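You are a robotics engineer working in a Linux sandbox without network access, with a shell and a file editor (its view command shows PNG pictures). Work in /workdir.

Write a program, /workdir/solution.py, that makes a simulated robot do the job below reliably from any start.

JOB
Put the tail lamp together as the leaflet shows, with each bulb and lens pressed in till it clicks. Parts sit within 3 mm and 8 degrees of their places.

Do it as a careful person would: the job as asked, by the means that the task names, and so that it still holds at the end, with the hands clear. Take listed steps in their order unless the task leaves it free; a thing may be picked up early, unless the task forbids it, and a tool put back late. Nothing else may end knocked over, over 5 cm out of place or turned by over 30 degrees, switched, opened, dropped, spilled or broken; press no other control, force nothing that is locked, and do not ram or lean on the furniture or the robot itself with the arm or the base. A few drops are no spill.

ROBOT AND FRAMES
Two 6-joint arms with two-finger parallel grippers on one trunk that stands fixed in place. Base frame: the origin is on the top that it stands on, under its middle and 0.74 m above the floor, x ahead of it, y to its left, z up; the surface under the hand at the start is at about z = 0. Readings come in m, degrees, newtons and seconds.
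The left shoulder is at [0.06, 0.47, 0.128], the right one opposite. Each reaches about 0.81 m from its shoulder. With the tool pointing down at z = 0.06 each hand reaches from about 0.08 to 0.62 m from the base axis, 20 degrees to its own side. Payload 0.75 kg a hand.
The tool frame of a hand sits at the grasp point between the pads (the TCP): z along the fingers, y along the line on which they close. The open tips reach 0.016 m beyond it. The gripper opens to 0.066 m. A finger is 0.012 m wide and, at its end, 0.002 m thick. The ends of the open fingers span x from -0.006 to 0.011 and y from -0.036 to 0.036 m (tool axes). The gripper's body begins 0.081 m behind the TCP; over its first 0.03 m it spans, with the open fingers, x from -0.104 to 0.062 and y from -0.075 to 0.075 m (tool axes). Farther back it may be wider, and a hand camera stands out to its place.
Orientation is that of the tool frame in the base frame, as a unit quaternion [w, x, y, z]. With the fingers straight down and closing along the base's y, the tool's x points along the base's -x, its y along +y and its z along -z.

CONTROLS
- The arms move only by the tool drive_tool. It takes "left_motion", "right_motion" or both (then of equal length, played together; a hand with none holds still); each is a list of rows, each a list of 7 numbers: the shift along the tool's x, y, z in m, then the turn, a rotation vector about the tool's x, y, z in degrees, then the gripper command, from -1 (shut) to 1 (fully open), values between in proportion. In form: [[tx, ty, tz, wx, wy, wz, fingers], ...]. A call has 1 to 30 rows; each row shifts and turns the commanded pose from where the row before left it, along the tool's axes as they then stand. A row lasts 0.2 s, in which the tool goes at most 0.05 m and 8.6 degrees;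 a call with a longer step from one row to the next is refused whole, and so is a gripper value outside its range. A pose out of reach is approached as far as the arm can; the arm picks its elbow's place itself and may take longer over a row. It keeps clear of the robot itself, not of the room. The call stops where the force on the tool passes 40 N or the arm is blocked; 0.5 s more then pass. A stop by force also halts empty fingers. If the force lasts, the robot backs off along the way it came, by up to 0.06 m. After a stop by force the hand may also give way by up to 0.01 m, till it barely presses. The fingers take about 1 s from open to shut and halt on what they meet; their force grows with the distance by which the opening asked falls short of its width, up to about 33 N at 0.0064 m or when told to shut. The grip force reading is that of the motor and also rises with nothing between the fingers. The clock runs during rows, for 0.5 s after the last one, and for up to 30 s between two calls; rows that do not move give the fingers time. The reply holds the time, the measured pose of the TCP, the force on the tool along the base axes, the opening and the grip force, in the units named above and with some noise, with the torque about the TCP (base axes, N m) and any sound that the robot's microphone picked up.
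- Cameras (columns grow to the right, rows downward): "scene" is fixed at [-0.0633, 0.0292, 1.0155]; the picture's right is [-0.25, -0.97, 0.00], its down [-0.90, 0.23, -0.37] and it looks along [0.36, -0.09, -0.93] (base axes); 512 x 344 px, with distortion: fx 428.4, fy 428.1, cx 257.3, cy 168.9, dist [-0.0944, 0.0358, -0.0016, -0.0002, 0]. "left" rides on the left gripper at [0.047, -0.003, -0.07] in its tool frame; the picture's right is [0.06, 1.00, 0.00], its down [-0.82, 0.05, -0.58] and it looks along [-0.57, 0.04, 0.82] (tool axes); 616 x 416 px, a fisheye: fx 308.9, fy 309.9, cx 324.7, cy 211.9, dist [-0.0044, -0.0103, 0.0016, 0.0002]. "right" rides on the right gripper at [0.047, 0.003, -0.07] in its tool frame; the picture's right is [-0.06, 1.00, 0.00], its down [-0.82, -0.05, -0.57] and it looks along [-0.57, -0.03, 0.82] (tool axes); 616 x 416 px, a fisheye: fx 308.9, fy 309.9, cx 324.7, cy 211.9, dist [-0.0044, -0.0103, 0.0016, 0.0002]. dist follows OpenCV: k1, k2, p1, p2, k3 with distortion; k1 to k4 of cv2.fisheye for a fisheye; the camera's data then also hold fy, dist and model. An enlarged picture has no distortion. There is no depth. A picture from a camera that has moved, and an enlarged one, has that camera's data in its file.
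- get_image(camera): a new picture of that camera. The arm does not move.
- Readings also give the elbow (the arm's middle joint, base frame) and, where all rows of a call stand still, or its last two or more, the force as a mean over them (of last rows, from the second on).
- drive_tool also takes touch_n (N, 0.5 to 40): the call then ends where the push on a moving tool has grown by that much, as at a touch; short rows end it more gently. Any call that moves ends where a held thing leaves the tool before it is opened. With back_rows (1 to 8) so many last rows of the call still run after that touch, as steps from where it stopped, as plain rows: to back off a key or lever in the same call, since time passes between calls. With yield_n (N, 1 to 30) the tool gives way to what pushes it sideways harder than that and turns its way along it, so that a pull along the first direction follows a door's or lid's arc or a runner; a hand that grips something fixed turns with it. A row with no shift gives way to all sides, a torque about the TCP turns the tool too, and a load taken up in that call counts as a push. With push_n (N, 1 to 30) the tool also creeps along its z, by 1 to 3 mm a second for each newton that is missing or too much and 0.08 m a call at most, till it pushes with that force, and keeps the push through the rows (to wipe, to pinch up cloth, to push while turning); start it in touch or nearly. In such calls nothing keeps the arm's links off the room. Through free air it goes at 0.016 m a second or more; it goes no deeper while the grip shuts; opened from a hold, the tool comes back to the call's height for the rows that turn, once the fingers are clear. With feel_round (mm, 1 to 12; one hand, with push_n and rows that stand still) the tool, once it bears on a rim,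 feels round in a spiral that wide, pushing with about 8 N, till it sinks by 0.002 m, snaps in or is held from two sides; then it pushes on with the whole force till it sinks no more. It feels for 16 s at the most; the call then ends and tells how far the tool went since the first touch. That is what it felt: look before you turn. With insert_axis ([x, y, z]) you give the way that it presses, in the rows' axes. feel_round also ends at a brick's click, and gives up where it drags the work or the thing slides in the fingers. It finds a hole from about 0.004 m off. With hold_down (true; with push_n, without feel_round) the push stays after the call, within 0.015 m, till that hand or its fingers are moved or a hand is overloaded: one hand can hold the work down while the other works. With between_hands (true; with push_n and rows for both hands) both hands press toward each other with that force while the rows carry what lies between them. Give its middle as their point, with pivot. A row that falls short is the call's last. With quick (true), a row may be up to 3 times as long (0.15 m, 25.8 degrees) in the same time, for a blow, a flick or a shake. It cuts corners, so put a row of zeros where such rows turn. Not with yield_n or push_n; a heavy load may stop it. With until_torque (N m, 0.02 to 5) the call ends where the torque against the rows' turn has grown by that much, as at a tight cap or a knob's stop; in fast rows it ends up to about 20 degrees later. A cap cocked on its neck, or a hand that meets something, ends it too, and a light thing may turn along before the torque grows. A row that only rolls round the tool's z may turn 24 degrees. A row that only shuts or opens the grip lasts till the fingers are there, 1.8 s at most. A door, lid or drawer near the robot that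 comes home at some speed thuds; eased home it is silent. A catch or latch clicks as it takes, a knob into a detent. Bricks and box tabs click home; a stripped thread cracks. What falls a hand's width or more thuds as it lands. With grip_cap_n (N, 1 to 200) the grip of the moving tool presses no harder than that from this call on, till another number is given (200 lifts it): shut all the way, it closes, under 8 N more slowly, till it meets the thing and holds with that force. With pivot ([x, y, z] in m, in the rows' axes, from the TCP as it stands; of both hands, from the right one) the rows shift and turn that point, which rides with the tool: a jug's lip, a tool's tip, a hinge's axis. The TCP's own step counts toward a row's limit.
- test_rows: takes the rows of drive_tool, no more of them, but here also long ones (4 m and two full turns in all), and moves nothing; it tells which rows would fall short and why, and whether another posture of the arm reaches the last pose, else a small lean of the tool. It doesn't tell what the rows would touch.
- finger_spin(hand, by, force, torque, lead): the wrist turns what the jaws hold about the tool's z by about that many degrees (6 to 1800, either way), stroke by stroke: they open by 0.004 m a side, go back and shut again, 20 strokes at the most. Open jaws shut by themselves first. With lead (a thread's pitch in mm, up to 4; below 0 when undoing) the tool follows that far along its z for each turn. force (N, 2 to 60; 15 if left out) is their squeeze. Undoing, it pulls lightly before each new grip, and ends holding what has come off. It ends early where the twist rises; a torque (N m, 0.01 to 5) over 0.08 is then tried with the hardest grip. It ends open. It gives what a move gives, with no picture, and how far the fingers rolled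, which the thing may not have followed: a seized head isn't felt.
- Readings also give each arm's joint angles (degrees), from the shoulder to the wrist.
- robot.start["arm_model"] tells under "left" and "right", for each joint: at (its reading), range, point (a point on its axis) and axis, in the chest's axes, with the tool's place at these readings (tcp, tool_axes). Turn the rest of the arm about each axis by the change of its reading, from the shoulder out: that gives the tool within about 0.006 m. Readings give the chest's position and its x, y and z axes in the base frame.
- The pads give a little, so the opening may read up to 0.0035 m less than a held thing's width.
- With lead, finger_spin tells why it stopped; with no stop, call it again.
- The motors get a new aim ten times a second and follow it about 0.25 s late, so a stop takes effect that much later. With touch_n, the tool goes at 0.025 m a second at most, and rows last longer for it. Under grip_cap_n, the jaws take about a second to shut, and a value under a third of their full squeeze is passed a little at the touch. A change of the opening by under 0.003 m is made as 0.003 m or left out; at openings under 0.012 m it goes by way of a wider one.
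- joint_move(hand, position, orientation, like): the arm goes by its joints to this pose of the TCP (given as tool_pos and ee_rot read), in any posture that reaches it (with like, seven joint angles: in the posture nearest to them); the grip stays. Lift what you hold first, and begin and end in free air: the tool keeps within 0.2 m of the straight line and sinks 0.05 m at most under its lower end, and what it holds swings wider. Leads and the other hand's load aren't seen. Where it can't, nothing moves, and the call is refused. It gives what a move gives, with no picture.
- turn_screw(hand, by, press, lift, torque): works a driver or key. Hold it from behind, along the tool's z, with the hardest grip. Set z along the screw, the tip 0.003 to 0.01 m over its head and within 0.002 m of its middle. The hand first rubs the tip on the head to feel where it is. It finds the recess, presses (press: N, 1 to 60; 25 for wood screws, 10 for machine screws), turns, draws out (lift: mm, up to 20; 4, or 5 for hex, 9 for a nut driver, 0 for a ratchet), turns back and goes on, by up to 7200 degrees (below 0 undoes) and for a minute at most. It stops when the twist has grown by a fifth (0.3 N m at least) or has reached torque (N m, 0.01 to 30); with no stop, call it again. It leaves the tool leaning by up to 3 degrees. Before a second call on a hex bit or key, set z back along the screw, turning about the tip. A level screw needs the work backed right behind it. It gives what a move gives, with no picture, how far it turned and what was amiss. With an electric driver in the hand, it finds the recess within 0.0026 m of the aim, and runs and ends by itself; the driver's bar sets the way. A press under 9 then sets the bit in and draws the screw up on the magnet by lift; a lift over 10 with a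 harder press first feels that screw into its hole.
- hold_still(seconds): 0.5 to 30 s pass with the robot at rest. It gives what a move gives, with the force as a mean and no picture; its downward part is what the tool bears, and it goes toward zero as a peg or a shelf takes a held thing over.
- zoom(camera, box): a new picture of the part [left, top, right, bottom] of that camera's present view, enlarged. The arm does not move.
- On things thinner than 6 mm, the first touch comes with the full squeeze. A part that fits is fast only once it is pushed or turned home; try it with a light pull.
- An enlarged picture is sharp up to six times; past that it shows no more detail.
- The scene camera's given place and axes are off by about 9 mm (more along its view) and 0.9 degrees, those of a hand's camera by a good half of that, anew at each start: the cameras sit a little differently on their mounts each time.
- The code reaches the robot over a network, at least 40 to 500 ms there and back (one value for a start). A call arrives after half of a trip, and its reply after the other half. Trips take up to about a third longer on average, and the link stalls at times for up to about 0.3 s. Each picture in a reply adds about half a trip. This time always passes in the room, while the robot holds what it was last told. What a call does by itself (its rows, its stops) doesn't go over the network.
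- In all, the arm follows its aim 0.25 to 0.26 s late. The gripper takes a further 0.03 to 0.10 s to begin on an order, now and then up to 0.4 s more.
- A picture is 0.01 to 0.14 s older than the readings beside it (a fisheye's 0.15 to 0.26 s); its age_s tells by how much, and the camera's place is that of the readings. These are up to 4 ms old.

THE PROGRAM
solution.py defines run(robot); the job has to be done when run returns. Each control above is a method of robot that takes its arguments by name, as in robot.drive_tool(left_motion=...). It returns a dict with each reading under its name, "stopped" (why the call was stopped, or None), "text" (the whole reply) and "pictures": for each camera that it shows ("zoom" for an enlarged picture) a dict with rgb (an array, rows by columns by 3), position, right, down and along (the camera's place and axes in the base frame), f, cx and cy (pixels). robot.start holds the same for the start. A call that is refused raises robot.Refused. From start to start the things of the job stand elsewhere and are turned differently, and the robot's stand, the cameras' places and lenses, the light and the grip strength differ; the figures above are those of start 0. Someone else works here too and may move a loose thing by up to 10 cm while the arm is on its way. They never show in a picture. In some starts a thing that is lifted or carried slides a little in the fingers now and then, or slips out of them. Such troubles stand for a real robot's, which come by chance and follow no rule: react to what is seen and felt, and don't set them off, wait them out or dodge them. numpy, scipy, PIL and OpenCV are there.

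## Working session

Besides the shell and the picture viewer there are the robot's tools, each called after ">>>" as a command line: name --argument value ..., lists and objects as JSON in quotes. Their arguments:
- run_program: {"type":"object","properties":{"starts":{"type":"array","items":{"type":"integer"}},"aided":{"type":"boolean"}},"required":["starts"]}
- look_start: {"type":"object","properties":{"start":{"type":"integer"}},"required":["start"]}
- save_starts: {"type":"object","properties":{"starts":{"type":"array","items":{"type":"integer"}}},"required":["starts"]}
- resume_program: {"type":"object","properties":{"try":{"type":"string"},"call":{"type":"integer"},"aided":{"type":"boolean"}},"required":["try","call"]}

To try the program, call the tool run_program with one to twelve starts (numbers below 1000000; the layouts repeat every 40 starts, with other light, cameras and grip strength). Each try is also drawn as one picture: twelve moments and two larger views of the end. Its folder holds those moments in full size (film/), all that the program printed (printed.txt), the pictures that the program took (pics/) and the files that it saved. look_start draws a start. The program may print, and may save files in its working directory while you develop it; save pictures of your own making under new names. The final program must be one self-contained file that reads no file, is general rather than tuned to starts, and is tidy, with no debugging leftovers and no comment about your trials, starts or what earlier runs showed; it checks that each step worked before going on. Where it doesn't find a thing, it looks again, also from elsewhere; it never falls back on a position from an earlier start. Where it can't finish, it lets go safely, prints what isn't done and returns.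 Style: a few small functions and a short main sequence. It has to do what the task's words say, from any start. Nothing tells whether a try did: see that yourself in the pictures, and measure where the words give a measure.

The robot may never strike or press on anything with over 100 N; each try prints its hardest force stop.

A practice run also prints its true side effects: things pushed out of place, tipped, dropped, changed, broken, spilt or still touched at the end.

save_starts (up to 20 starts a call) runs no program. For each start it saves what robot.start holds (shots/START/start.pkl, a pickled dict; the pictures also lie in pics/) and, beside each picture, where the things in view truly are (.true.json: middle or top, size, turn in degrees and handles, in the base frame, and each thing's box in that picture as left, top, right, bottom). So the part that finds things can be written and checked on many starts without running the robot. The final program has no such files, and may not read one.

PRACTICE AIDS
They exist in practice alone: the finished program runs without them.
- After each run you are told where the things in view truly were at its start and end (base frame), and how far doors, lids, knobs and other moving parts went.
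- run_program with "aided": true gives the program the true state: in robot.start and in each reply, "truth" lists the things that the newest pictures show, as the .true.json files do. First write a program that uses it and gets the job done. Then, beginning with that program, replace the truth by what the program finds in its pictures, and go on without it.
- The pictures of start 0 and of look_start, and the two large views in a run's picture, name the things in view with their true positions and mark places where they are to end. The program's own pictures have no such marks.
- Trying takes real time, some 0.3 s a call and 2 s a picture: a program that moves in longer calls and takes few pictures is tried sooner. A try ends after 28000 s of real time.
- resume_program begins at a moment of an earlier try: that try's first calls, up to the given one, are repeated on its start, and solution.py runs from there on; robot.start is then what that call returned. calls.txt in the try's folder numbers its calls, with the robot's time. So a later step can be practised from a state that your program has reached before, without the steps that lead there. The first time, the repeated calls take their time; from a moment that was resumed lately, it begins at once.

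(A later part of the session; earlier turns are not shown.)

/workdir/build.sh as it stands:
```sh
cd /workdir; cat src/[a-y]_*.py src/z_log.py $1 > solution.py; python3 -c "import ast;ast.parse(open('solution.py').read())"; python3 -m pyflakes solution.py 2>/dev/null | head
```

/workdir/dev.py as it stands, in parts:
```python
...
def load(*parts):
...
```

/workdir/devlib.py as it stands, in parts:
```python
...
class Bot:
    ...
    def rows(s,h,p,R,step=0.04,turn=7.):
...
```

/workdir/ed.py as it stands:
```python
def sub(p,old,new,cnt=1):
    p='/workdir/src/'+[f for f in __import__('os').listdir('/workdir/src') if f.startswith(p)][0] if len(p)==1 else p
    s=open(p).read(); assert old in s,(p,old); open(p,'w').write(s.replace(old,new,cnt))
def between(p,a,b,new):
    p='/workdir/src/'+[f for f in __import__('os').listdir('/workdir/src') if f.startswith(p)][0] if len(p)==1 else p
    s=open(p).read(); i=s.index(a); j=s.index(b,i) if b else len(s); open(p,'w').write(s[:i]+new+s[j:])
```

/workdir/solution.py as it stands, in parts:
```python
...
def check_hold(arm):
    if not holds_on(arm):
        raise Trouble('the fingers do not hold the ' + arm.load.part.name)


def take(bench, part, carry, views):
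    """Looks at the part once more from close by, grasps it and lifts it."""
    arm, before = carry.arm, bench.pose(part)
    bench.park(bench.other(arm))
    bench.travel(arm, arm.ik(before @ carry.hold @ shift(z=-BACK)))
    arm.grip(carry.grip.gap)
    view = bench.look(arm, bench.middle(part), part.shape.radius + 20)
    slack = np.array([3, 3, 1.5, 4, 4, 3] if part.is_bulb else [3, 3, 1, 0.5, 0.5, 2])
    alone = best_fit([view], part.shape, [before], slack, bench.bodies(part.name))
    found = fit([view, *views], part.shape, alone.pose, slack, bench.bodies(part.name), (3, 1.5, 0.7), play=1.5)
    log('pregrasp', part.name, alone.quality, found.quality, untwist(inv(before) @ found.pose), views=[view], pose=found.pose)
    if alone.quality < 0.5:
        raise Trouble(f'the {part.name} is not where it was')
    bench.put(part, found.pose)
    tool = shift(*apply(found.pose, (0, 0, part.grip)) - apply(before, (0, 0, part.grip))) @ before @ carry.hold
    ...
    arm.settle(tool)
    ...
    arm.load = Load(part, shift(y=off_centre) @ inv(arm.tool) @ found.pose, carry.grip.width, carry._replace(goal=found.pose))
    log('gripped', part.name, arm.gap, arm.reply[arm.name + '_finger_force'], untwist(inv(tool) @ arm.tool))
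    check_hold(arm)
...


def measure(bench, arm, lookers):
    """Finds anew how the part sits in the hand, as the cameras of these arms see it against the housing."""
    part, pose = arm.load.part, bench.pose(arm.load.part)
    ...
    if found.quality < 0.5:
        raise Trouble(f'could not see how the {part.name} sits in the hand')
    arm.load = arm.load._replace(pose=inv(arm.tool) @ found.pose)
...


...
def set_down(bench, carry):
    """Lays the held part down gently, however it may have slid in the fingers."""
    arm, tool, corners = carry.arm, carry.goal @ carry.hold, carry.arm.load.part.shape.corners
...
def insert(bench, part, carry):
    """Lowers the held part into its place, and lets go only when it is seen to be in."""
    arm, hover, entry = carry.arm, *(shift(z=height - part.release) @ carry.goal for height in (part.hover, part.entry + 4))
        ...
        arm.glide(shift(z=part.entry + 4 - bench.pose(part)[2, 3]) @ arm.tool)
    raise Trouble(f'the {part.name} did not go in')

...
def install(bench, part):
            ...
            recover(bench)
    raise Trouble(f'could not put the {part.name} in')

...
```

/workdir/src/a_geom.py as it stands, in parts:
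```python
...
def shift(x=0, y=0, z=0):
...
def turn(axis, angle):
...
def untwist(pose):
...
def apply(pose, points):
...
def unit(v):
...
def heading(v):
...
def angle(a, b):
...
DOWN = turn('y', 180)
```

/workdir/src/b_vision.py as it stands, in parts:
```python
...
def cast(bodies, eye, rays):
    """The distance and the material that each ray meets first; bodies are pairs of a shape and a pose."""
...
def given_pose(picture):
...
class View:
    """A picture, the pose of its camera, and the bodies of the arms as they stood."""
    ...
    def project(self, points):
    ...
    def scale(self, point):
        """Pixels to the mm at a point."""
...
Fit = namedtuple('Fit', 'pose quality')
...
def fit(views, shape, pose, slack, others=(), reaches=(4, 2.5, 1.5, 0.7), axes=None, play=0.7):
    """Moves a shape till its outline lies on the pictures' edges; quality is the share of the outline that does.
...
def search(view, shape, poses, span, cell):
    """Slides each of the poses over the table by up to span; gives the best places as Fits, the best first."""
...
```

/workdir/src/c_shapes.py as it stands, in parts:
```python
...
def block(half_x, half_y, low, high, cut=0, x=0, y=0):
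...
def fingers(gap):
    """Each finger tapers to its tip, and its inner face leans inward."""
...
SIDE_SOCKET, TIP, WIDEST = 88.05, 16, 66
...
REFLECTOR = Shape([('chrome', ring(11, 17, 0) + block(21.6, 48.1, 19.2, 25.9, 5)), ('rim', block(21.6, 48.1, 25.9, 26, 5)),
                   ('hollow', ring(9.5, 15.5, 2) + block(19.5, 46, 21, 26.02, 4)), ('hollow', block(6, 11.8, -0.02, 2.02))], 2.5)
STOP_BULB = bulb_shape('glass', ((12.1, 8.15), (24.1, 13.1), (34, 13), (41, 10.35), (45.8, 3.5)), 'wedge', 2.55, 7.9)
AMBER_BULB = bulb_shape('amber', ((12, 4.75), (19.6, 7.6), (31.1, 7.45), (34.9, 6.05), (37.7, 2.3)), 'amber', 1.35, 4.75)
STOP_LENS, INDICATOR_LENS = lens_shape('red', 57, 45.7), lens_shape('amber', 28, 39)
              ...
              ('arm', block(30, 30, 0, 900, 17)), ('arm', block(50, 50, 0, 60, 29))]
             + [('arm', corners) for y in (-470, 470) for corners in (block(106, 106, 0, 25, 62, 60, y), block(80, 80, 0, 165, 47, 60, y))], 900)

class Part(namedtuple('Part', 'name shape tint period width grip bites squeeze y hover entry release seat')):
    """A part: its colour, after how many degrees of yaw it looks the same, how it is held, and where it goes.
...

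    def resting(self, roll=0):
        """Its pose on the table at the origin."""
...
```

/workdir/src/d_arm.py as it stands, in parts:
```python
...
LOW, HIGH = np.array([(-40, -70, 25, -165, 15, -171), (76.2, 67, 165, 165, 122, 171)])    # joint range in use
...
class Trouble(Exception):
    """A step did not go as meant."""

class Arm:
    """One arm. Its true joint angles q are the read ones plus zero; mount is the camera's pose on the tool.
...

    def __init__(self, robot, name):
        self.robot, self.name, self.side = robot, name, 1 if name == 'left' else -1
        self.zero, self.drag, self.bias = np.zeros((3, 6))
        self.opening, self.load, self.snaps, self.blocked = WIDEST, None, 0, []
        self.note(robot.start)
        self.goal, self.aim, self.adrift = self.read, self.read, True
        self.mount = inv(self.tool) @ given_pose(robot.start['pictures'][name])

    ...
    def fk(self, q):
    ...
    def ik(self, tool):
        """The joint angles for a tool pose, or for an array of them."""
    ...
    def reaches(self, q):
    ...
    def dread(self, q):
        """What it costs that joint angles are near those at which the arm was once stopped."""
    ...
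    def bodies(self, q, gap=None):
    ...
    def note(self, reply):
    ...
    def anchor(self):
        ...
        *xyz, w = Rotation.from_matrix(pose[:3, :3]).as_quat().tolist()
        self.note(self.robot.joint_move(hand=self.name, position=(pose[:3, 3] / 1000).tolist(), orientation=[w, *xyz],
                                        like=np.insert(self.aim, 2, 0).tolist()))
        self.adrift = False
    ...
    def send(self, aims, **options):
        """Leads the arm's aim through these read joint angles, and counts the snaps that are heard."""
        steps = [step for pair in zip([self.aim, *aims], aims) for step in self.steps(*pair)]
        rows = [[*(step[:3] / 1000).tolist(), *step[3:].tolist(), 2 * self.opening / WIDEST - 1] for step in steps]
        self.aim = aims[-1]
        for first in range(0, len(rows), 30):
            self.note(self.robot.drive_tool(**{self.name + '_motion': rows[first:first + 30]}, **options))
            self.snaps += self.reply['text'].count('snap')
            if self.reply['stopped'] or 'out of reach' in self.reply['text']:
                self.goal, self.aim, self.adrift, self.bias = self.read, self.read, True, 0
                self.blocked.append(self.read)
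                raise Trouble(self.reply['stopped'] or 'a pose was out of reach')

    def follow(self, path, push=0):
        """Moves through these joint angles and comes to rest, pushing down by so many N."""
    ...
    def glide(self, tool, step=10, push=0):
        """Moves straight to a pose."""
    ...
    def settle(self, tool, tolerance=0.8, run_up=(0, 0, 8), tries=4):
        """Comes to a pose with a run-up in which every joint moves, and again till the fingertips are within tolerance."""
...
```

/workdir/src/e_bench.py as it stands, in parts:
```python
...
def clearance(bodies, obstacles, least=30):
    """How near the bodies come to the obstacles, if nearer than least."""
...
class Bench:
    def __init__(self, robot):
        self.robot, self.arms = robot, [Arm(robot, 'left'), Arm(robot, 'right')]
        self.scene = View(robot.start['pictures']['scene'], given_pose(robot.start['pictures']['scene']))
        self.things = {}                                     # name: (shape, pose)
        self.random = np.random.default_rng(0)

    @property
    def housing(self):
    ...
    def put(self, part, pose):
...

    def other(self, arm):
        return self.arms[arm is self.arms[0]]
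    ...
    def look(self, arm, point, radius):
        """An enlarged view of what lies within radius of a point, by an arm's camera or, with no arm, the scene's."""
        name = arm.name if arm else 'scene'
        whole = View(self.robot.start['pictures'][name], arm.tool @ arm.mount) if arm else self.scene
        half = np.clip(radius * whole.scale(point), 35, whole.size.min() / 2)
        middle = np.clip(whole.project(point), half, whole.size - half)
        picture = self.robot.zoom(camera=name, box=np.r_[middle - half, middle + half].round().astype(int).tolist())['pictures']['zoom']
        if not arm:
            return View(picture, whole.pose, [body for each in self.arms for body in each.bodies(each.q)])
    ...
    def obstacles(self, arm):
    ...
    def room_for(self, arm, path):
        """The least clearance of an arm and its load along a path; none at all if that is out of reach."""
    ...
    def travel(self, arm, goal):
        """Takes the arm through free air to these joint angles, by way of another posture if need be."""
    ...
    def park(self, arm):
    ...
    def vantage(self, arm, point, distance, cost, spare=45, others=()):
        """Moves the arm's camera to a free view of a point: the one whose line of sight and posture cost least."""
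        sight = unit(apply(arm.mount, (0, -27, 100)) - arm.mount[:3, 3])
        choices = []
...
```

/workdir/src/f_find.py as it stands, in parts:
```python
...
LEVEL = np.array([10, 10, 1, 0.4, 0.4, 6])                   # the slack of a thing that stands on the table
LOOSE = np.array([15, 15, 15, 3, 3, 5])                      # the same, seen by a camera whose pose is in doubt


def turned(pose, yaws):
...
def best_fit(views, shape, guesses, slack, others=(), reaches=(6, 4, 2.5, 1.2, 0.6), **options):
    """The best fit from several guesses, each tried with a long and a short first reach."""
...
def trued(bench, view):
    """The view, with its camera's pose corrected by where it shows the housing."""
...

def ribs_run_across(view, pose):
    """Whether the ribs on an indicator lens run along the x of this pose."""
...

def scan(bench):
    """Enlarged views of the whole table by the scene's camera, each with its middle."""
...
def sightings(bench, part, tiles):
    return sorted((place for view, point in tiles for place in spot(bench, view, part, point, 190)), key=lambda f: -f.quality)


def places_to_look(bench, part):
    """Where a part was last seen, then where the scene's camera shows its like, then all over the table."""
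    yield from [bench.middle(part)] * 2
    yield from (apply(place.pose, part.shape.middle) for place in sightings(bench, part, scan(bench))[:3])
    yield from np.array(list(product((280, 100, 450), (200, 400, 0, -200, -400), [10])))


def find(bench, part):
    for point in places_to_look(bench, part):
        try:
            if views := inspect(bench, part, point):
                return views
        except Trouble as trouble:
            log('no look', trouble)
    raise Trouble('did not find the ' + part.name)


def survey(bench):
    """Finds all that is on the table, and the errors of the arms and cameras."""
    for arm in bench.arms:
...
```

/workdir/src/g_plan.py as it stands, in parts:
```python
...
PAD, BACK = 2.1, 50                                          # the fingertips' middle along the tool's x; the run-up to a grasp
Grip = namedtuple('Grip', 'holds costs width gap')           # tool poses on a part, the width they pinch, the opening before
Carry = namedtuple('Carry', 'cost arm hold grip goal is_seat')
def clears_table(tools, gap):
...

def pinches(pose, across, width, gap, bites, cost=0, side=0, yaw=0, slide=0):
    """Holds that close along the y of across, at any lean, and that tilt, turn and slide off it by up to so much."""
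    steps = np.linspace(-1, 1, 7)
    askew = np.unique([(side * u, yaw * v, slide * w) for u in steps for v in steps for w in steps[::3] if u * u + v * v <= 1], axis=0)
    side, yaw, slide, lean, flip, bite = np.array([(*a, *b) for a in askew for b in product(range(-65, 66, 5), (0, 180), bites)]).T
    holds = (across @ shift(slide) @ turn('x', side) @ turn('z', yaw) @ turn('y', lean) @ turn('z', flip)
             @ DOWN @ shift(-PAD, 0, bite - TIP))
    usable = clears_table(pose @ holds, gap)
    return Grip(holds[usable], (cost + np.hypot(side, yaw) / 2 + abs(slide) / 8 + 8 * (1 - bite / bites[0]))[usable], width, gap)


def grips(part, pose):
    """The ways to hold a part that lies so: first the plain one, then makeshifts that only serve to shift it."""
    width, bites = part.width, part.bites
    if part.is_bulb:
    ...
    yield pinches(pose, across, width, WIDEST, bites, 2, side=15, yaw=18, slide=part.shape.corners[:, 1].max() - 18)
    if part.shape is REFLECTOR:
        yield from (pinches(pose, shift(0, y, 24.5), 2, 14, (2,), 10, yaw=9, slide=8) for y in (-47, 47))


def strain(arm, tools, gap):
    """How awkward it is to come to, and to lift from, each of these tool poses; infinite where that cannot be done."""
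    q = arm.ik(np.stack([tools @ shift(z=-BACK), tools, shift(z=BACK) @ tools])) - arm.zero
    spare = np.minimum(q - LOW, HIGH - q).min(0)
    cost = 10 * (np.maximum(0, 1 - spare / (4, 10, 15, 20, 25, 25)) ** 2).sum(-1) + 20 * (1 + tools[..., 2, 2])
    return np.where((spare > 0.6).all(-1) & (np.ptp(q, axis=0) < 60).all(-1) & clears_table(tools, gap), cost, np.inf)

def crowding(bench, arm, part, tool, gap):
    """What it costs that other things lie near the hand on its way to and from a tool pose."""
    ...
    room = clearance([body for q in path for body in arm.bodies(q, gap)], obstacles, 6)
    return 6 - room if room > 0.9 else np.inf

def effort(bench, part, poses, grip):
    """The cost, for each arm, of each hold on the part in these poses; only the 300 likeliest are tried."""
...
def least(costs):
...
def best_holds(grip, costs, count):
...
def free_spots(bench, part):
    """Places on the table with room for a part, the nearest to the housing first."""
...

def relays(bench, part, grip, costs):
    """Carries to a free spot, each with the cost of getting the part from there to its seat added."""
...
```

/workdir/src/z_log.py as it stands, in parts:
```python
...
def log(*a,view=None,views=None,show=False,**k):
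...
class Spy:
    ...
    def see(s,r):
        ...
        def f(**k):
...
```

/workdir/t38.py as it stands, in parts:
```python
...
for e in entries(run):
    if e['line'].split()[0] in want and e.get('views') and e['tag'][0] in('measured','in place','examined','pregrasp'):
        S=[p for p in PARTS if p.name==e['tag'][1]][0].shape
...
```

```bash
cd /workdir && python3 - <<'E'
from ed import *
# ---- shapes
sub('c',"block(80, 80, 0, 165, 47, 60, y)","block(90, 90, 0, 175, 53, 60, y)")
between('c',"    def resting(",None,'''    def lying(self, tilt):
        """Its pose on the table, tilted so, with its middle over the origin."""
        pose = tilt @ shift(*-self.shape.middle)
        return shift(z=-apply(pose, self.shape.corners)[:, 2].min()) @ pose

    def resting(self, roll=0):
        return self.lying(turn('x', 90 * self.is_bulb) @ turn('z', roll))

    def tumbles(self):
        """The other poses in which a fall may leave it: on any side, on the table or the housing, or aslant over an edge."""
        sides = [] if self.is_bulb else [turn('y', 61)] if self.shape is REFLECTOR else [turn('y', 90), turn('x', 90)]
        flat = [self.lying(side) for side in sides + [DOWN] * bool(sides)]
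        aslant = [self.lying(turn(axis, 25) @ self.resting()) for axis in 'xy'[:2 - self.is_bulb]]
        return flat + [shift(z=self.seat)] + [shift(z=26) @ pose for pose in flat or [self.resting()]] + [shift(z=z) @ pose for pose in aslant for z in (4, 24)]


GREY, AMBER, RED = (0, 0), (0.24, 0.23), (0.48, 0)
PARTS = [Part('reflector', REFLECTOR, GREY, 180, 43, 22, (12, 9, 6, 2), 20, 0, 50, 31.4, 25, 20.85),
         Part('stop bulb', STOP_BULB, GREY, 360, 26, 29, (9, 7, 4), 20, 0, 58, 31.4, 25, 20.2),
         Part('left amber bulb', AMBER_BULB, AMBER, 360, 15, 25.5, (5.5, 4.2, 3), 20, SIDE_SOCKET, 52, 31.4, 23.5, 20.2),
         Part('right amber bulb', AMBER_BULB, AMBER, 360, 15, 25.5, (5.5, 4.2, 3), 20, -SIDE_SOCKET, 52, 31.4, 23.5, 20.2),
         Part('stop lens', STOP_LENS, RED, 180, 57, 25, (8, 4), 30, 0, 80, 47, 27.3, 26.2),
         Part('left indicator lens', INDICATOR_LENS, AMBER, 90, 57, 22, (8, 4), 30, SIDE_SOCKET, 82, 32.4, 27.3, 26.2),
         Part('right indicator lens', INDICATOR_LENS, AMBER, 90, 57, 22, (8, 4), 30, -SIDE_SOCKET, 82, 32.4, 27.3, 26.2)]
''')
# ---- arm
sub('d','''class Arm:''','''class Link:
    """The robot's controls. Counts the snaps that are heard, and takes a refusal as Trouble."""

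    def __init__(self, robot):
        self.robot, self.start, self.snaps = robot, robot.start, 0

    def call(self, control, **arguments):
        try:
            reply = getattr(self.robot, control)(**arguments)
        except self.robot.Refused as refusal:
            raise Trouble(refusal) from refusal
        self.snaps += reply['text'].count('snap')
        return reply


class Arm:''')
sub('d',"def __init__(self, robot, name):\n        self.robot, self.name, self.side = robot,","def __init__(self, link, name):\n        self.link, self.name, self.side = link,")
sub('d',"self.opening, self.load, self.snaps, self.blocked = WIDEST, None, 0, []\n        self.note(robot.start)","self.opening, self.load, self.blocked = WIDEST, None, []\n        self.note(link.start)")
sub('d',"given_pose(robot.start[","given_pose(link.start[")
sub('d',"""self.robot.joint_move(hand=self.name, position=(pose[:3, 3] / 1000).tolist(), orientation=[w, *xyz],
                                        like""","""self.link.call('joint_move', hand=self.name, position=(pose[:3, 3] / 1000).tolist(), orientation=[w, *xyz],
                                 like""")
sub('d',"read joint angles, and counts the snaps that are heard.","read joint angles.")
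sub('d',"""        self.aim = aims[-1]
        for first""","""        self.aim, self.adrift, adrift = aims[-1], True, self.adrift
        for first""") if 0 else None
between('d',"        self.aim = aims[-1]\n","    def follow(",'''        for first in range(0, len(rows), 30):
            self.note(self.link.call('drive_tool', **{self.name + '_motion': rows[first:first + 30]}, **options))
            if self.reply['stopped'] or 'out of reach' in self.reply['text']:
                self.goal, self.aim, self.adrift, self.bias = self.read, self.read, True, 0
                self.blocked.append(self.read)
                raise Trouble(self.reply['stopped'] or 'a pose was out of reach')
        self.aim = aims[-1]

''')
# ---- bench
sub('e',"""        self.robot, self.arms = robot, [Arm(robot, 'left'), Arm(robot, 'right')]
""","""        self.link = Link(robot)
        self.arms = [Arm(self.link, 'left'), Arm(self.link, 'right')]
""")
sub('e',"""        self.things = {}                                     # name: (shape, pose)
""","""        self.things = {}                                     # name: (shape, pose)
        self.fitted = []                                     # the names of the parts that are in
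""")
sub('e',"View(self.robot.start[","View(self.link.start[")
sub('e',"""        picture = self.robot.zoom(camera=name, box=np.r_[middle - half, middle + half].round().astype(int).tolist())['pictures']['zoom']
""","""        box = np.r_[middle - half, middle + half].round().astype(int).tolist()
        picture = self.link.call('zoom', camera=name, box=box)['pictures']['zoom']
""")
sub('e',"""    def other(self, arm):""","""    def home(self, part):
        return min(self.seats(part, part.seat), key=lambda seat: norm(seat - self.pose(part)))

    def other(self, arm):""")
between('e',"        sight = unit(apply(arm.mount",None,'''        yaw, lean, side, farther = np.array(list(product(range(0, 360, 15), range(-60, 61, 10), (-20, 0, 20), (1, 1.3, 1.7)))).T
        tools = turn('z', yaw) @ turn('x', side) @ turn('y', lean) @ DOWN
        ways = tools[:, :3, :3] @ unit(apply(arm.mount, (0, -27, 100)) - arm.mount[:3, 3])
        eyes = point - ways * distance * farther[:, None]
        postures = arm.ik(shift(*(eyes - tools[:, :3, :3] @ arm.mount[:3, 3]).T) @ tools)
        costs = abs(side) / 4 + 40 * farther + abs(postures - arm.q).max(1) / 20 + arm.dread(postures)
        usable = [n for n, q in enumerate(postures) if arm.reaches(q) and ways[n, 2] < -0.3]
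        for n in sorted(usable, key=lambda n: costs[n] + cost(ways[n], postures[n])):
            q, hidden = postures[n], cast(self.obstacles(arm), eyes[n], ways[n][None])[0] < distance * farther[n] - spare
            if not hidden and arm.fk(q)[2, 3] > 60 and self.room_for(arm, [q]) > 16 and clearance(arm.bodies(q), others) > 8:
                return self.travel(arm, q)
        raise Trouble('found no free view')
''')
# ---- find
sub('f',"""LOOSE = np.array([15, 15, 15, 3, 3, 5])                      # the same, seen by a camera whose pose is in doubt
""","""LOOSE = np.array([15, 15, 15, 3, 3, 5])                      # the same, seen by a camera whose pose is in doubt
FREE = np.array([5, 5, 5, 15, 15, 8])                        # that of a thing that may lie at any slant
""")
between('f',"def ribs_run_across(","def scan(",'''def rib_bonus(views, part, pose):
    """Above zero if ribs show along the x of a lens's top in this pose, below zero if the top is seen without them."""
    half, view = part.shape.corners.max(0), max(views, key=lambda view: unit(view.eye - pose[:3, 3]) @ pose[:3, 2])
    if 'lens' not in part.name or angle(view.eye - apply(pose, (0, 0, half[2])), pose[:3, 2]) > 60:
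        return 0
    top = np.stack(np.broadcast_arrays(np.arange(-18, 19), np.arange(6 - half[1], half[1] - 6, 0.5)[:, None], half[2]), -1)
    tones, level = view.tones(view.project(apply(pose, top)), max(0.7, 0.4 * view.scale(pose[:3, 3])))
    contrast = np.percentile(abs(np.median(np.gradient(tones[..., 0], axis=0) / level, axis=1)), 70)
    return np.interp(contrast, (0.005, 0.04), (-0.1, 0.1))


def spot(bench, view, part, point, span, lie):
    """The places within span of a point where the view shows a part like this one that lies so, the likeliest first."""
    step, period = max(part.period / 24, 5), part.period if abs(lie[2, 2]) > 0.99 else 360
    poses = [shift(*point[:2]) @ turn('z', yaw) @ lie for yaw in np.arange(0, period, step)]
    others = [body for name, body in bench.things.items()
              if name not in (part.name, 'housing', 'rack') and (name not in bench.fitted or body[0] is part.shape)]
    places, white = [], np.median(view.rgb[::8, ::8], (0, 1))
    for pose, quality in search(view, part.shape, poses, span, 1.3 if part.is_bulb else 2):
        middle = apply(pose, part.shape.middle)
        inside = middle + (apply(pose, part.shape.points) - middle) * 0.7
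        rgb = (view.rgb[tuple(np.clip(view.project(inside), 0, view.size - 1).astype(int).T[::-1])] + 5) / white
        tints = -np.diff(rgb) / rgb.sum(1, keepdims=True)
        tint = np.median(tints[tints.sum(1) >= np.median(tints.sum(1))], 0)
        sight = view.eye, unit(middle - view.eye)[None]
        if np.isinf(cast(others, *sight)[0][0]):
            likelihood = 1 if cast([bench.things['housing']], *sight)[1][0] in ('table', 'wood') else 0.75
            places.append(Fit(pose, quality * likelihood * (1 - 0.5 * min(1, (norm(tint - part.tint) / 0.3) ** 2))))
    return sorted(places, key=lambda f: -f.quality)


def overlook(bench, part, point, lies):
    """Looks down on a point with a hand's camera; gives the arm, and the likeliest poses of a part near there."""
    arm = bench.arms[int(point[1] < 0)]
    bench.park(bench.other(arm))
    bench.vantage(arm, point, 200, lambda way, q: angle(way, (0, 0, -1)))
    view = bench.look(arm, point, 160)
    places = [place for lie in lies for place in spot(bench, view, part, point, 120, lie)[:2] if place.quality > 0.3]
    if len(lies) > 1:
        places = [Fit(found.pose, 0.8 * found.quality + 0.2 * place.quality) for place in places
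                  for found in [best_fit([view], part.shape, [place.pose], FREE, bench.bodies(part.name))]]
    places.sort(key=lambda f: -f.quality)
    log('spot', part.name, len(lies), [(round(float(f.quality), 2), round(norm(apply(f.pose, part.shape.middle) - point))) for f in places[:5]], view=view, places=places)
    if not places or places[0].quality < 0.5:
        raise Trouble(f'the {part.name} is not here')
    return arm, [place.pose for place in places[:5 if len(lies) > 1 else 1]]


def examine(bench, part, views, poses, fallen):
    """The pose of a part that agrees best with close views of it."""
    others, sight = bench.bodies(part.name), unit(apply(poses[0], part.shape.middle) - views[0].eye)
    if fallen or part.is_bulb:
        poses = [shift(*sight / sight[2] * rise) @ pose for pose in poses for rise in ((-8, 0, 8) if fallen else (0, 10))]
    slack = FREE if fallen or part.is_bulb else LEVEL
    fits = [best_fit(views, part.shape, [pose], slack, others, play=1) for pose in poses]
    found = max(fits, key=lambda f: f.quality + max(rib_bonus(views, part, f.pose @ turn('z', yaw)) for yaw in (0, 90)))
    yaws = range(0, 180, 20) if part.is_bulb else range(0, 180, part.period)
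    fits = [best_fit(views, part.shape, [found.pose @ turn('z', yaw)], slack, others, (2.5, 1.2, 0.6), play=1) for yaw in yaws]
    return max(fits, key=lambda f: f.quality + rib_bonus(views, part, f.pose))


def inspect(bench, part, point, fallen):
    """Looks for a part near a point, and finds how it lies; gives the views that show it."""
    for _ in range(2):
        arm, poses = overlook(bench, part, point, [part.resting(), *(part.tumbles() if fallen else ())])
        before, point = point, apply(poses[0], part.shape.middle)
        if norm((point - before)[:2]) < 40:
            break
    views, known = [bench.look(arm, point, part.shape.radius + 20)], bench.pose(part)
    if fallen or part.is_bulb:
        sight, length = unit(point - views[0].eye), poses[0][:3, 2] * part.is_bulb
        bench.put(part, poses[0])
        bench.vantage(arm, point, 140 + part.shape.radius, lambda way, q: abs(angle(way, sight) - 40) + 30 * abs(way @ length), part.shape.radius)
        views.append(bench.look(arm, point, part.shape.radius + 20))
    found = examine(bench, part, views, poses, fallen)
    ribs = rib_bonus(views, part, found.pose)
    log('examined', part.name, found.quality, ribs, apply(found.pose, part.shape.middle), found.pose[2, :3], views=views, pose=found.pose, poses=poses, fallen=fallen)
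    if found.quality < (0.72 if fallen or part.is_bulb else 0.85) or ribs < 0:
        bench.put(part, known)
        raise Trouble(f'this is not the {part.name}')
    bench.put(part, found.pose)
    return views


''')
sub('f',"for place in spot(bench, view, part, point, 190)), key=lambda f: -f.quality)","for place in spot(bench, view, part, point, 190, part.resting())),\n                  key=lambda f: -f.quality)")
between('f',"def places_to_look(","def survey(",'''def places_to_look(bench, part):
    """Where a part was last seen, then where the scene's camera shows its like, then all over the table.

    Each point comes with whether to look for the part as it may lie after a fall.
    """
    yield from product([bench.middle(part)], (False, True))
    yield from product([apply(place.pose, part.shape.middle) for place in sightings(bench, part, scan(bench))[:3]], (False, True))
    yield from product([apply(bench.housing, (0, y, 25)) for y in (70, -70)], [True])
    yield from product(np.array(list(product((280, 100, 450), (200, 400, 0, -200, -400), [10]))), [True])


def find(bench, part):
    for point, fallen in places_to_look(bench, part):
        with suppress(Trouble):
            return inspect(bench, part, point, fallen)
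    raise Trouble('did not find the ' + part.name)


''')
# ---- plan
between('g',"def pinches(","def grips(",'''def pinches(pose, across, width, gap, bites, cost=0, side=0, yaw=0, slide=0):
    """Holds that close along the y of across, at any lean, and that tilt, turn and slide off it by up to so much."""
    steps, up = np.linspace(-1, 1, 7), (pose @ across)[2]
    leans = 5 * (round(heading(up[[2, 0]]) / 5) + np.arange(-13, 14))
    askew = np.unique([(side * u, yaw * v, slide * w) for u in steps for v in steps for w in steps[::3] if u * u + v * v <= 1], axis=0)
    side, yaw, slide, lean, flip, bite = np.array([(*a, *b) for a in askew for b in product(leans, (0, 180), bites)]).T
    holds = (across @ shift(slide) @ turn('x', side) @ turn('z', yaw) @ turn('y', lean) @ turn('z', flip)
             @ DOWN @ shift(-PAD, 0, bite - TIP))
    costs = cost + np.hypot(side, yaw) / 2 + abs(slide) / 8 + 8 * (1 - bite / bites[0])
    keep = np.union1d(np.flatnonzero(clears_table(pose @ holds, gap)), [0])
    return Grip(holds[keep], costs[keep], width, gap)


''')
sub('g',"""    if part.shape is REFLECTOR:
        yield from (pinches(pose, shift(0, y, 24.5), 2, 14, (2,), 10, yaw=9, slide=8) for y in (-47, 47))
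""","""    if part.shape is not REFLECTOR:
        yield pinches(pose, shift(*part.shape.middle) @ turn('x', 90), 2 * part.shape.middle[2], WIDEST, bites, 10)
    elif pose[2, 2] > 0:
        yield from (pinches(pose, shift(0, y, 24.5), 2, 14, (2,), 10, yaw=9, slide=8) for y in (-47, 47))
""")
sub('g',"""    q = arm.ik(np.stack([tools @ shift(z=-BACK), tools, shift(z=BACK) @ tools])) - arm.zero
    spare = np.minimum(q - LOW, HIGH - q).min(0)
    cost = 10 * (np.maximum(0, 1 - spare / (4, 10, 15, 20, 25, 25)) ** 2).sum(-1) + 20 * (1 + tools[..., 2, 2])
""","""    q = arm.ik(np.stack([tools @ shift(z=-BACK), tools, shift(z=BACK) @ tools]))
    spare = np.minimum(q - arm.zero - LOW, HIGH - q + arm.zero).min(0)
    cost = 10 * (np.maximum(0, 1 - spare / (4, 10, 15, 20, 25, 25)) ** 2).sum(-1) + 20 * (1 + tools[..., 2, 2]) + arm.dread(q[1])
""")
sub('g',"    return 6 - room if room > 0.9 else np.inf","    return 6 - room if room > 0.9 else 150 - 40 * room if room > -2 else np.inf")
between('g',"def relays(",None,'''def lay_downs(part, pose):
    """The poses in which a part that lay so may be put down, each with its cost. One that is upside down first goes on its end."""
    if part.is_bulb:
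        return [(part.resting(90 - heading(pose[2]) + change), abs(change) / 5) for change in (0, -20, 20, -40, 40)]
    end = 75 if part.shape is REFLECTOR else 90
    return [(part.resting(), 0)] + [(part.lying(turn('x', tilt)), 300) for tilt in (-end, end) if pose[2, 2] < 0.8]


def relays(bench, part, pose, grip, costs):
    """Carries from a pose to a free spot, each with the cost of getting the part from there to its seat added."""
    spots, seats = free_spots(bench, part), bench.seats(part, part.release)
    for lie, extra in lay_downs(part, pose):
        poses = (spots[:, None] @ turn('z', range(0, 360, 24)) @ lie).reshape(-1, 4, 4)
        goals = shift(z=0.5 + min(extra, 8) / 2) @ poses
        onward = next(grips(part, lie))
        onward, onward_costs = best_holds(onward, onward.costs + effort(bench, part, seats, onward).min(1), 30)
        there = costs[:, None] + np.array([strain(arm, goals[:, None] @ grip.holds, grip.gap) for arm in bench.arms])
        away = onward_costs[:, None] + np.array([strain(arm, poses[:, None] @ onward.holds, onward.gap) for arm in bench.arms])
        hopeless = 200 + norm((poses - seats[0])[:, :2, 3], axis=1)
        for n in np.argsort(there.min((0, 2)) + np.minimum(away.min((0, 2)), hopeless))[:25]:
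            (a, g), (b, h) = least(there[:, n]), least(away[:, n])
            rest = min(hopeless[n], away[b, n, h] + crowding(bench, bench.arms[b], part, poses[n] @ onward.holds[h], onward.gap))
            cost = there[a, n, g] + crowding(bench, bench.arms[a], part, goals[n] @ grip.holds[g], grip.gap) + rest
            yield Carry(cost + extra, bench.arms[a], grip.holds[g], grip, goals[n], False)


def plan(bench, part, patience):
    """The best carry for a part: straight to its seat if that costs less than patience, else maybe to a free spot."""
    pose, seats, ways = bench.pose(part), bench.seats(part, part.release), grips(part, bench.pose(part))
    grip = next(ways)
    costs = grip.costs + effort(bench, part, pose, grip)
    direct = costs[:, None] + effort(bench, part, seats, grip._replace(costs=costs.min(0)))
    hand, way, hold = least(direct)
    tumbled = not part.is_bulb and pose[2, 2] < 0.8
    carries = [Carry(np.inf if tumbled else direct.min(), bench.arms[hand], grip.holds[hold], grip, seats[way], True)]
    if carries[0].cost > patience:
        makeshifts = [(other, other.costs + effort(bench, part, pose, other)) for other in (ways if costs.min() > 20 else ())]
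        grip, costs = min([(grip, costs), *makeshifts], key=lambda pair: pair[1].min())
        carries += relays(bench, part, pose, *best_holds(grip, costs, 200 if tumbled else 60))
    carry = min(carries, key=lambda c: c.cost)
    if np.isinf(carry.cost):
        raise Trouble('found no way to take hold of the ' + part.name)
    return carry
''')
E
cat > src/h_work.py <<'E'


# ---------------------------------------------------------------- handling the parts

Load = namedtuple('Load', 'part pose source')                # what a hand holds, its pose on the tool, and the carry back


def holds_on(arm):
    return -5 < arm.gap - arm.load.source.grip.width < 6


def check_hold(arm):
    if not holds_on(arm):
        raise Trouble('the fingers do not hold the ' + arm.load.part.name)


def let_go(bench, arm):
    part, gap = arm.load.part, arm.load.source.grip.gap
    bench.put(part, bench.pose(part))
    arm.grip(gap)
    arm.load = None
    arm.glide(arm.tool @ shift(z=-BACK))


def take(bench, part, carry, views):
    """Looks at the part once more from close by, grasps it and lifts it."""
    arm, before = carry.arm, bench.pose(part)
    bench.park(bench.other(arm))
    bench.travel(arm, arm.ik(before @ carry.hold @ shift(z=-BACK)))
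    arm.grip(carry.grip.gap)
    view = bench.look(arm, bench.middle(part), part.shape.radius + 20)
    slack = np.array([3, 3, 1.5, 4, 4, 3] if part.is_bulb else [3, 3, 1, 0.5, 0.5, 2])
    alone = best_fit([view], part.shape, [before], slack, bench.bodies(part.name))
    found = fit([view, *views], part.shape, alone.pose, slack, bench.bodies(part.name), (3, 1.5, 0.7), play=1.5)
    log('pregrasp', part.name, alone.quality, found.quality, untwist(inv(before) @ found.pose), views=[view], pose=found.pose)
    if alone.quality < 0.6:
        raise Trouble(f'the {part.name} is not where it was')
    bench.put(part, found.pose)
    tool = shift(*apply(found.pose, (0, 0, part.grip)) - apply(before, (0, 0, part.grip))) @ before @ carry.hold
    back, run_up = -tool[:3, 2], min(carry.grip.width / 2, 25) + 10
    arm.settle(shift(*back * run_up) @ tool, 1.5, back * 8)
    arm.settle(tool, 1, back * run_up, 3)
    arm.grip(0, grip_cap_n=part.squeeze)
    hold = inv(found.pose) @ arm.tool
    arm.load = Load(part, shift(y=hold[:3, 1] @ (hold - carry.hold)[:3, 3]) @ inv(hold), carry._replace(goal=found.pose))
    log('gripped', part.name, arm.gap, arm.reply[arm.name + '_finger_force'], untwist(inv(tool) @ arm.tool))
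    if not holds_on(arm):
        let_go(bench, arm)
        raise Trouble('the fingers missed the ' + part.name)
    arm.glide(shift(z=BACK) @ arm.tool)
    check_hold(arm)
    bench.link.snaps = 0


def set_down(bench, carry):
    """Lays the held part down gently, however it may have slid in the fingers."""
    arm, tool, corners = carry.arm, carry.goal @ carry.hold, carry.arm.load.part.shape.corners
    tool = shift(z=max(0, apply(carry.goal, corners)[:, 2].min() - apply(tool @ arm.load.pose, corners)[:, 2].min())) @ tool
    bench.travel(arm, arm.ik(shift(z=BACK) @ tool))
    arm.settle(shift(z=10) @ tool, 2)
    arm.glide(tool, 3)
    let_go(bench, arm)


def watch(bench, arm, goal):
    """Brings the other hand's camera to see the held part go to its goal from the side; gives the arms that see it."""
    part, tool = arm.load.part, goal @ inv(arm.load.pose)
    point = apply(goal, (0, 0, part.entry + 4 - part.release))
    own = unit(point - (arm.tool @ arm.mount)[:3, 3])
    later = [body for pose in (tool, tool @ shift(z=-BACK)) for body in arm.bodies(arm.ik(pose), WIDEST)]
    with suppress(Trouble):
        bench.vantage(bench.other(arm), point, 120 + part.shape.radius, lambda way, q: abs(angle(way, (0, 0, -1)) - 55) + abs(angle(way, own) - 90) / 2,
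                      8 if part.is_bulb else part.shape.radius, later)
        return [arm, bench.other(arm)]
    return [arm]


def measure(bench, arm, lookers):
    """Finds anew how the part sits in the hand, as the cameras of these arms see it against the housing."""
    part, pose = arm.load.part, bench.pose(arm.load.part)
    check_hold(arm)
    views = [trued(bench, bench.look(looker, apply(pose, (0, 0, 5)), part.shape.radius + 50)) for looker in lookers]
    slack = np.array([3, 3, 3, 6, 6, 8] if part.is_bulb else [3, 3, 3, 3, 3, 3])
    found = best_fit(views, part.shape, [pose, shift(z=-4) @ pose], slack, bench.bodies(part.name), play=0.3)
    if part.is_bulb:
        rolled = best_fit(views, part.shape, found.pose @ turn('z', (-40, -20, 20, 40)), slack, bench.bodies(part.name), (2.5, 1.2, 0.6), play=0.3)
        found = rolled if rolled.quality > found.quality + 0.03 else found
    log('measured', part.name, found.quality, untwist(inv(pose) @ found.pose), untwist(inv(bench.housing) @ found.pose), views=views, pose=found.pose)
    if found.quality < 0.55:
        raise Trouble(f'could not see how the {part.name} sits in the hand')
    arm.load = arm.load._replace(pose=inv(arm.tool) @ found.pose)
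    return found.pose


def line_up(bench, arm, goal, height, lookers, tolerance):
    """Brings the held part to a height over its goal, correcting by what the cameras see."""
    part = arm.load.part
    above = shift(z=height - part.release) @ goal
    for _ in range(4):
        path = arm.ik(np.array([above, goal]) @ inv(arm.load.pose))
        if not all(arm.reaches(q) and clearance(arm.bodies(q), bench.obstacles(arm)) > -1 for q in path):
            raise Trouble(f'the {part.name} sits too far askew in the hand')
        arm.settle(above @ inv(arm.load.pose), 0.7 * tolerance)
        miss = untwist(inv(above) @ measure(bench, arm, lookers))
        if norm(miss[:2]) < tolerance and norm(miss[3:]) < (5 if part.is_bulb else 2):
            return


def is_in(bench, part, pose, height):
    """Whether a part in this pose is in its place, with its foot no higher than this."""
    miss = untwist(inv(bench.home(part) @ shift(z=part.grip / 2)) @ pose @ shift(z=part.grip / 2))
    return pose[2, 3] < height and norm(miss[:2]) < 3.5 and norm(miss[3:6 - part.is_bulb]) < (12 if part.is_bulb else 5)


def insert(bench, part, carry):
    """Lowers the held part into its place, and lets go only when it is seen to be in."""
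    arm = carry.arm
    bench.travel(arm, arm.ik(shift(z=part.hover - part.release) @ carry.goal @ carry.hold))
    check_hold(arm)
    lookers = watch(bench, arm, carry.goal)
    measure(bench, arm, lookers)
    line_up(bench, arm, carry.goal, part.hover, lookers, 2)
    for aside in ((0, 0), (0, 0), (1, 0), (-1, 0), (0, 1), (0, -1)):
        goal = shift(*aside) @ carry.goal
        line_up(bench, arm, goal, part.entry + 4, lookers, 0.9)
        arm.glide(shift(z=-1) @ goal @ inv(arm.load.pose), 3, 2)
        log('lowered', arm.reply[arm.name + '_force'], (bench.pose(part) - carry.goal)[:3, 3])
        if is_in(bench, part, measure(bench, arm, lookers), part.release + 2.5):
            return let_go(bench, arm)
        arm.glide(shift(z=part.entry + 4 - bench.pose(part)[2, 3]) @ arm.tool)
    raise Trouble(f'the {part.name} did not go in')


def look_in_place(bench, part, arm):
    """Makes sure that a part sits in its place; gives the error of the arm's pose."""
    bench.put(part, bench.home(part))
    view = trued(bench, bench.look(arm, bench.middle(part), part.shape.radius + 50))
    found = best_fit([view], part.shape, [bench.pose(part)], np.array([1, 1, 2, 2, 2, 2]), bench.bodies(part.name))
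    log('in place', part.name, found.quality, untwist(inv(bench.pose(part)) @ found.pose), views=[view], pose=found.pose)
    if found.quality < 0.72 or not is_in(bench, part, found.pose, part.seat + 3):
        raise Trouble(f'the {part.name} is not in its place')
    return arm.tool @ arm.mount @ inv(view.pose)


def press(bench, part):
    """Presses on top of a part with the fingertips, harder and harder, till it snaps in. The reflector only lies in its place."""
    gap, top = 7 if part.is_bulb else 30, shift(z=part.shape.corners[:, 2].max() - part.is_bulb)
    tools = bench.seats(part, part.seat + 1)[0] @ top @ turn('z', range(0, 360, 15)) @ DOWN @ shift(-PAD, 0, -TIP)
    hand, way = least(np.array([strain(arm, tools, gap) + [crowding(bench, arm, part, tool, gap) for tool in tools] for arm in bench.arms]))
    arm = bench.arms[hand]
    bench.park(bench.other(arm))
    bench.travel(arm, arm.ik(shift(z=25) @ tools[way]))
    tool = look_in_place(bench, part, arm) @ tools[way]
    if part.shape is REFLECTOR or bench.link.snaps:
        return
    arm.grip(gap, grip_cap_n=200)
    arm.settle(shift(z=5) @ tool)
    with suppress(Trouble):
        for push in range(4, 33, 4):
            arm.glide(shift(z=-3) @ tool, 3, push)
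            log('press', push, arm.reply[arm.name + '_force'], untwist(inv(tool) @ arm.tool)[:3], bench.link.snaps)
            if bench.link.snaps:
                break
    arm.opening = 45
    arm.glide(shift(z=30) @ tool)
    if not bench.link.snaps:
        raise Trouble(f'the {part.name} did not snap in')


def free_hands(bench):
    """Raises and opens both hands; what one still holds is first laid on a free spot."""
    for arm in bench.arms:
        if arm.load and arm.gap < 1.5 and not holds_on(arm):
            bench.put(arm.load.part, shift(z=15 - bench.middle(arm.load.part)[2]) @ bench.pose(arm.load.part))
            arm.load = None
        if arm.tool[2, 3] < 110:
            arm.glide(shift(z=40) @ arm.tool)
        if arm.load:
            part, _, source = arm.load
            grip = source.grip._replace(holds=source.hold[None], costs=np.zeros(1))
            costs = np.array([[0 if each is arm else np.inf] for each in bench.arms])
            set_down(bench, min(source._replace(cost=1000), *relays(bench, part, source.goal, grip, costs), key=lambda c: c.cost))
        if arm.opening < WIDEST:
            arm.grip(WIDEST)


def install(bench, part):
    """Brings a part to its place, by way of a free spot if need be, and presses it in; after a mishap, begins anew."""
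    for attempt in range(10):
        try:
            free_hands(bench)
            views = find(bench, part)
            if not is_in(bench, part, bench.pose(part), part.seat + 3):
                carry = plan(bench, part, 30 + 15 * attempt)
                log('plan', part.name, carry.arm.name, carry.is_seat, carry.cost, carry.grip.width, round(angle((bench.pose(part) @ carry.hold)[:3, 2], (0, 0, -1))), round(angle((carry.goal @ carry.hold)[:3, 2], (0, 0, -1))), carry.goal[:3, 3])
                take(bench, part, carry, views)
                if not carry.is_seat:
                    set_down(bench, carry)
                    continue
                insert(bench, part, carry)
            press(bench, part)
            bench.link.snaps = 0
            return bench.fitted.append(part.name)
        except Trouble as trouble:
            print(f'Trying again: {trouble}.')
            log('TROUBLE', part.name, trouble)
    raise Trouble(f'could not put the {part.name} in')


def run(robot):
    robot = Spy(robot)
    bench = Bench(robot)
    try:
        survey(bench)
        for part in PARTS:
            install(bench, part)
    except Trouble as trouble:
        print(f'Not done: {", ".join(part.name for part in PARTS if part.name not in bench.fitted)} ({trouble}).')
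    with suppress(Trouble):
        free_hands(bench)
    for arm in bench.arms:
        with suppress(Trouble):
            bench.park(arm)
E
sh build.sh; timeout 550 python3 t18.py 3 6 7 29 27
```

```text
3 l0>0:2 | l26>65:38 | l35>55:19 | r10>10:28 r35>55:19 | r[66]11>11:8 r0>0:0 | r5>5:0 | r10>10:1 10
6 r0>0:3 | l25>65:23 | l35>55:18 | l45>45:20 | l40>40:15 | r25>25:4 | r0>0:0 4
7 l0>0:2 | r25>65:23 | l5>5:27 l30>60:19 | l40>40:42 l55>35:20 | r0>0:0 | r[66]44>44:23 r10>10:1 | r0>0:0 9
29 l0>0:2 | l25>65:24 | l30>60:19 | r0>0:26 r40>50:19 | r0>0:0 | r5>5:0 | r20>20:2 6
27 l20>20:6 | way to take | l0>0:29 l35>55:22 | r30>30:46 r30>60:24 | r20>20:5 | l0>0:0 | r10>10:1 9
```

```bash
cd /workdir && python3 - <<'E'
from ed import *
sub('h',"""    check_hold(arm)
    bench.link.snaps = 0
""","""    check_hold(arm)
""")
sub('h',"""        arm.glide(shift(z=-1) @ goal""","""        bench.link.snaps = 0
        arm.glide(shift(z=-1) @ goal""")
E
sh build.sh
```

```text
(no output)
```

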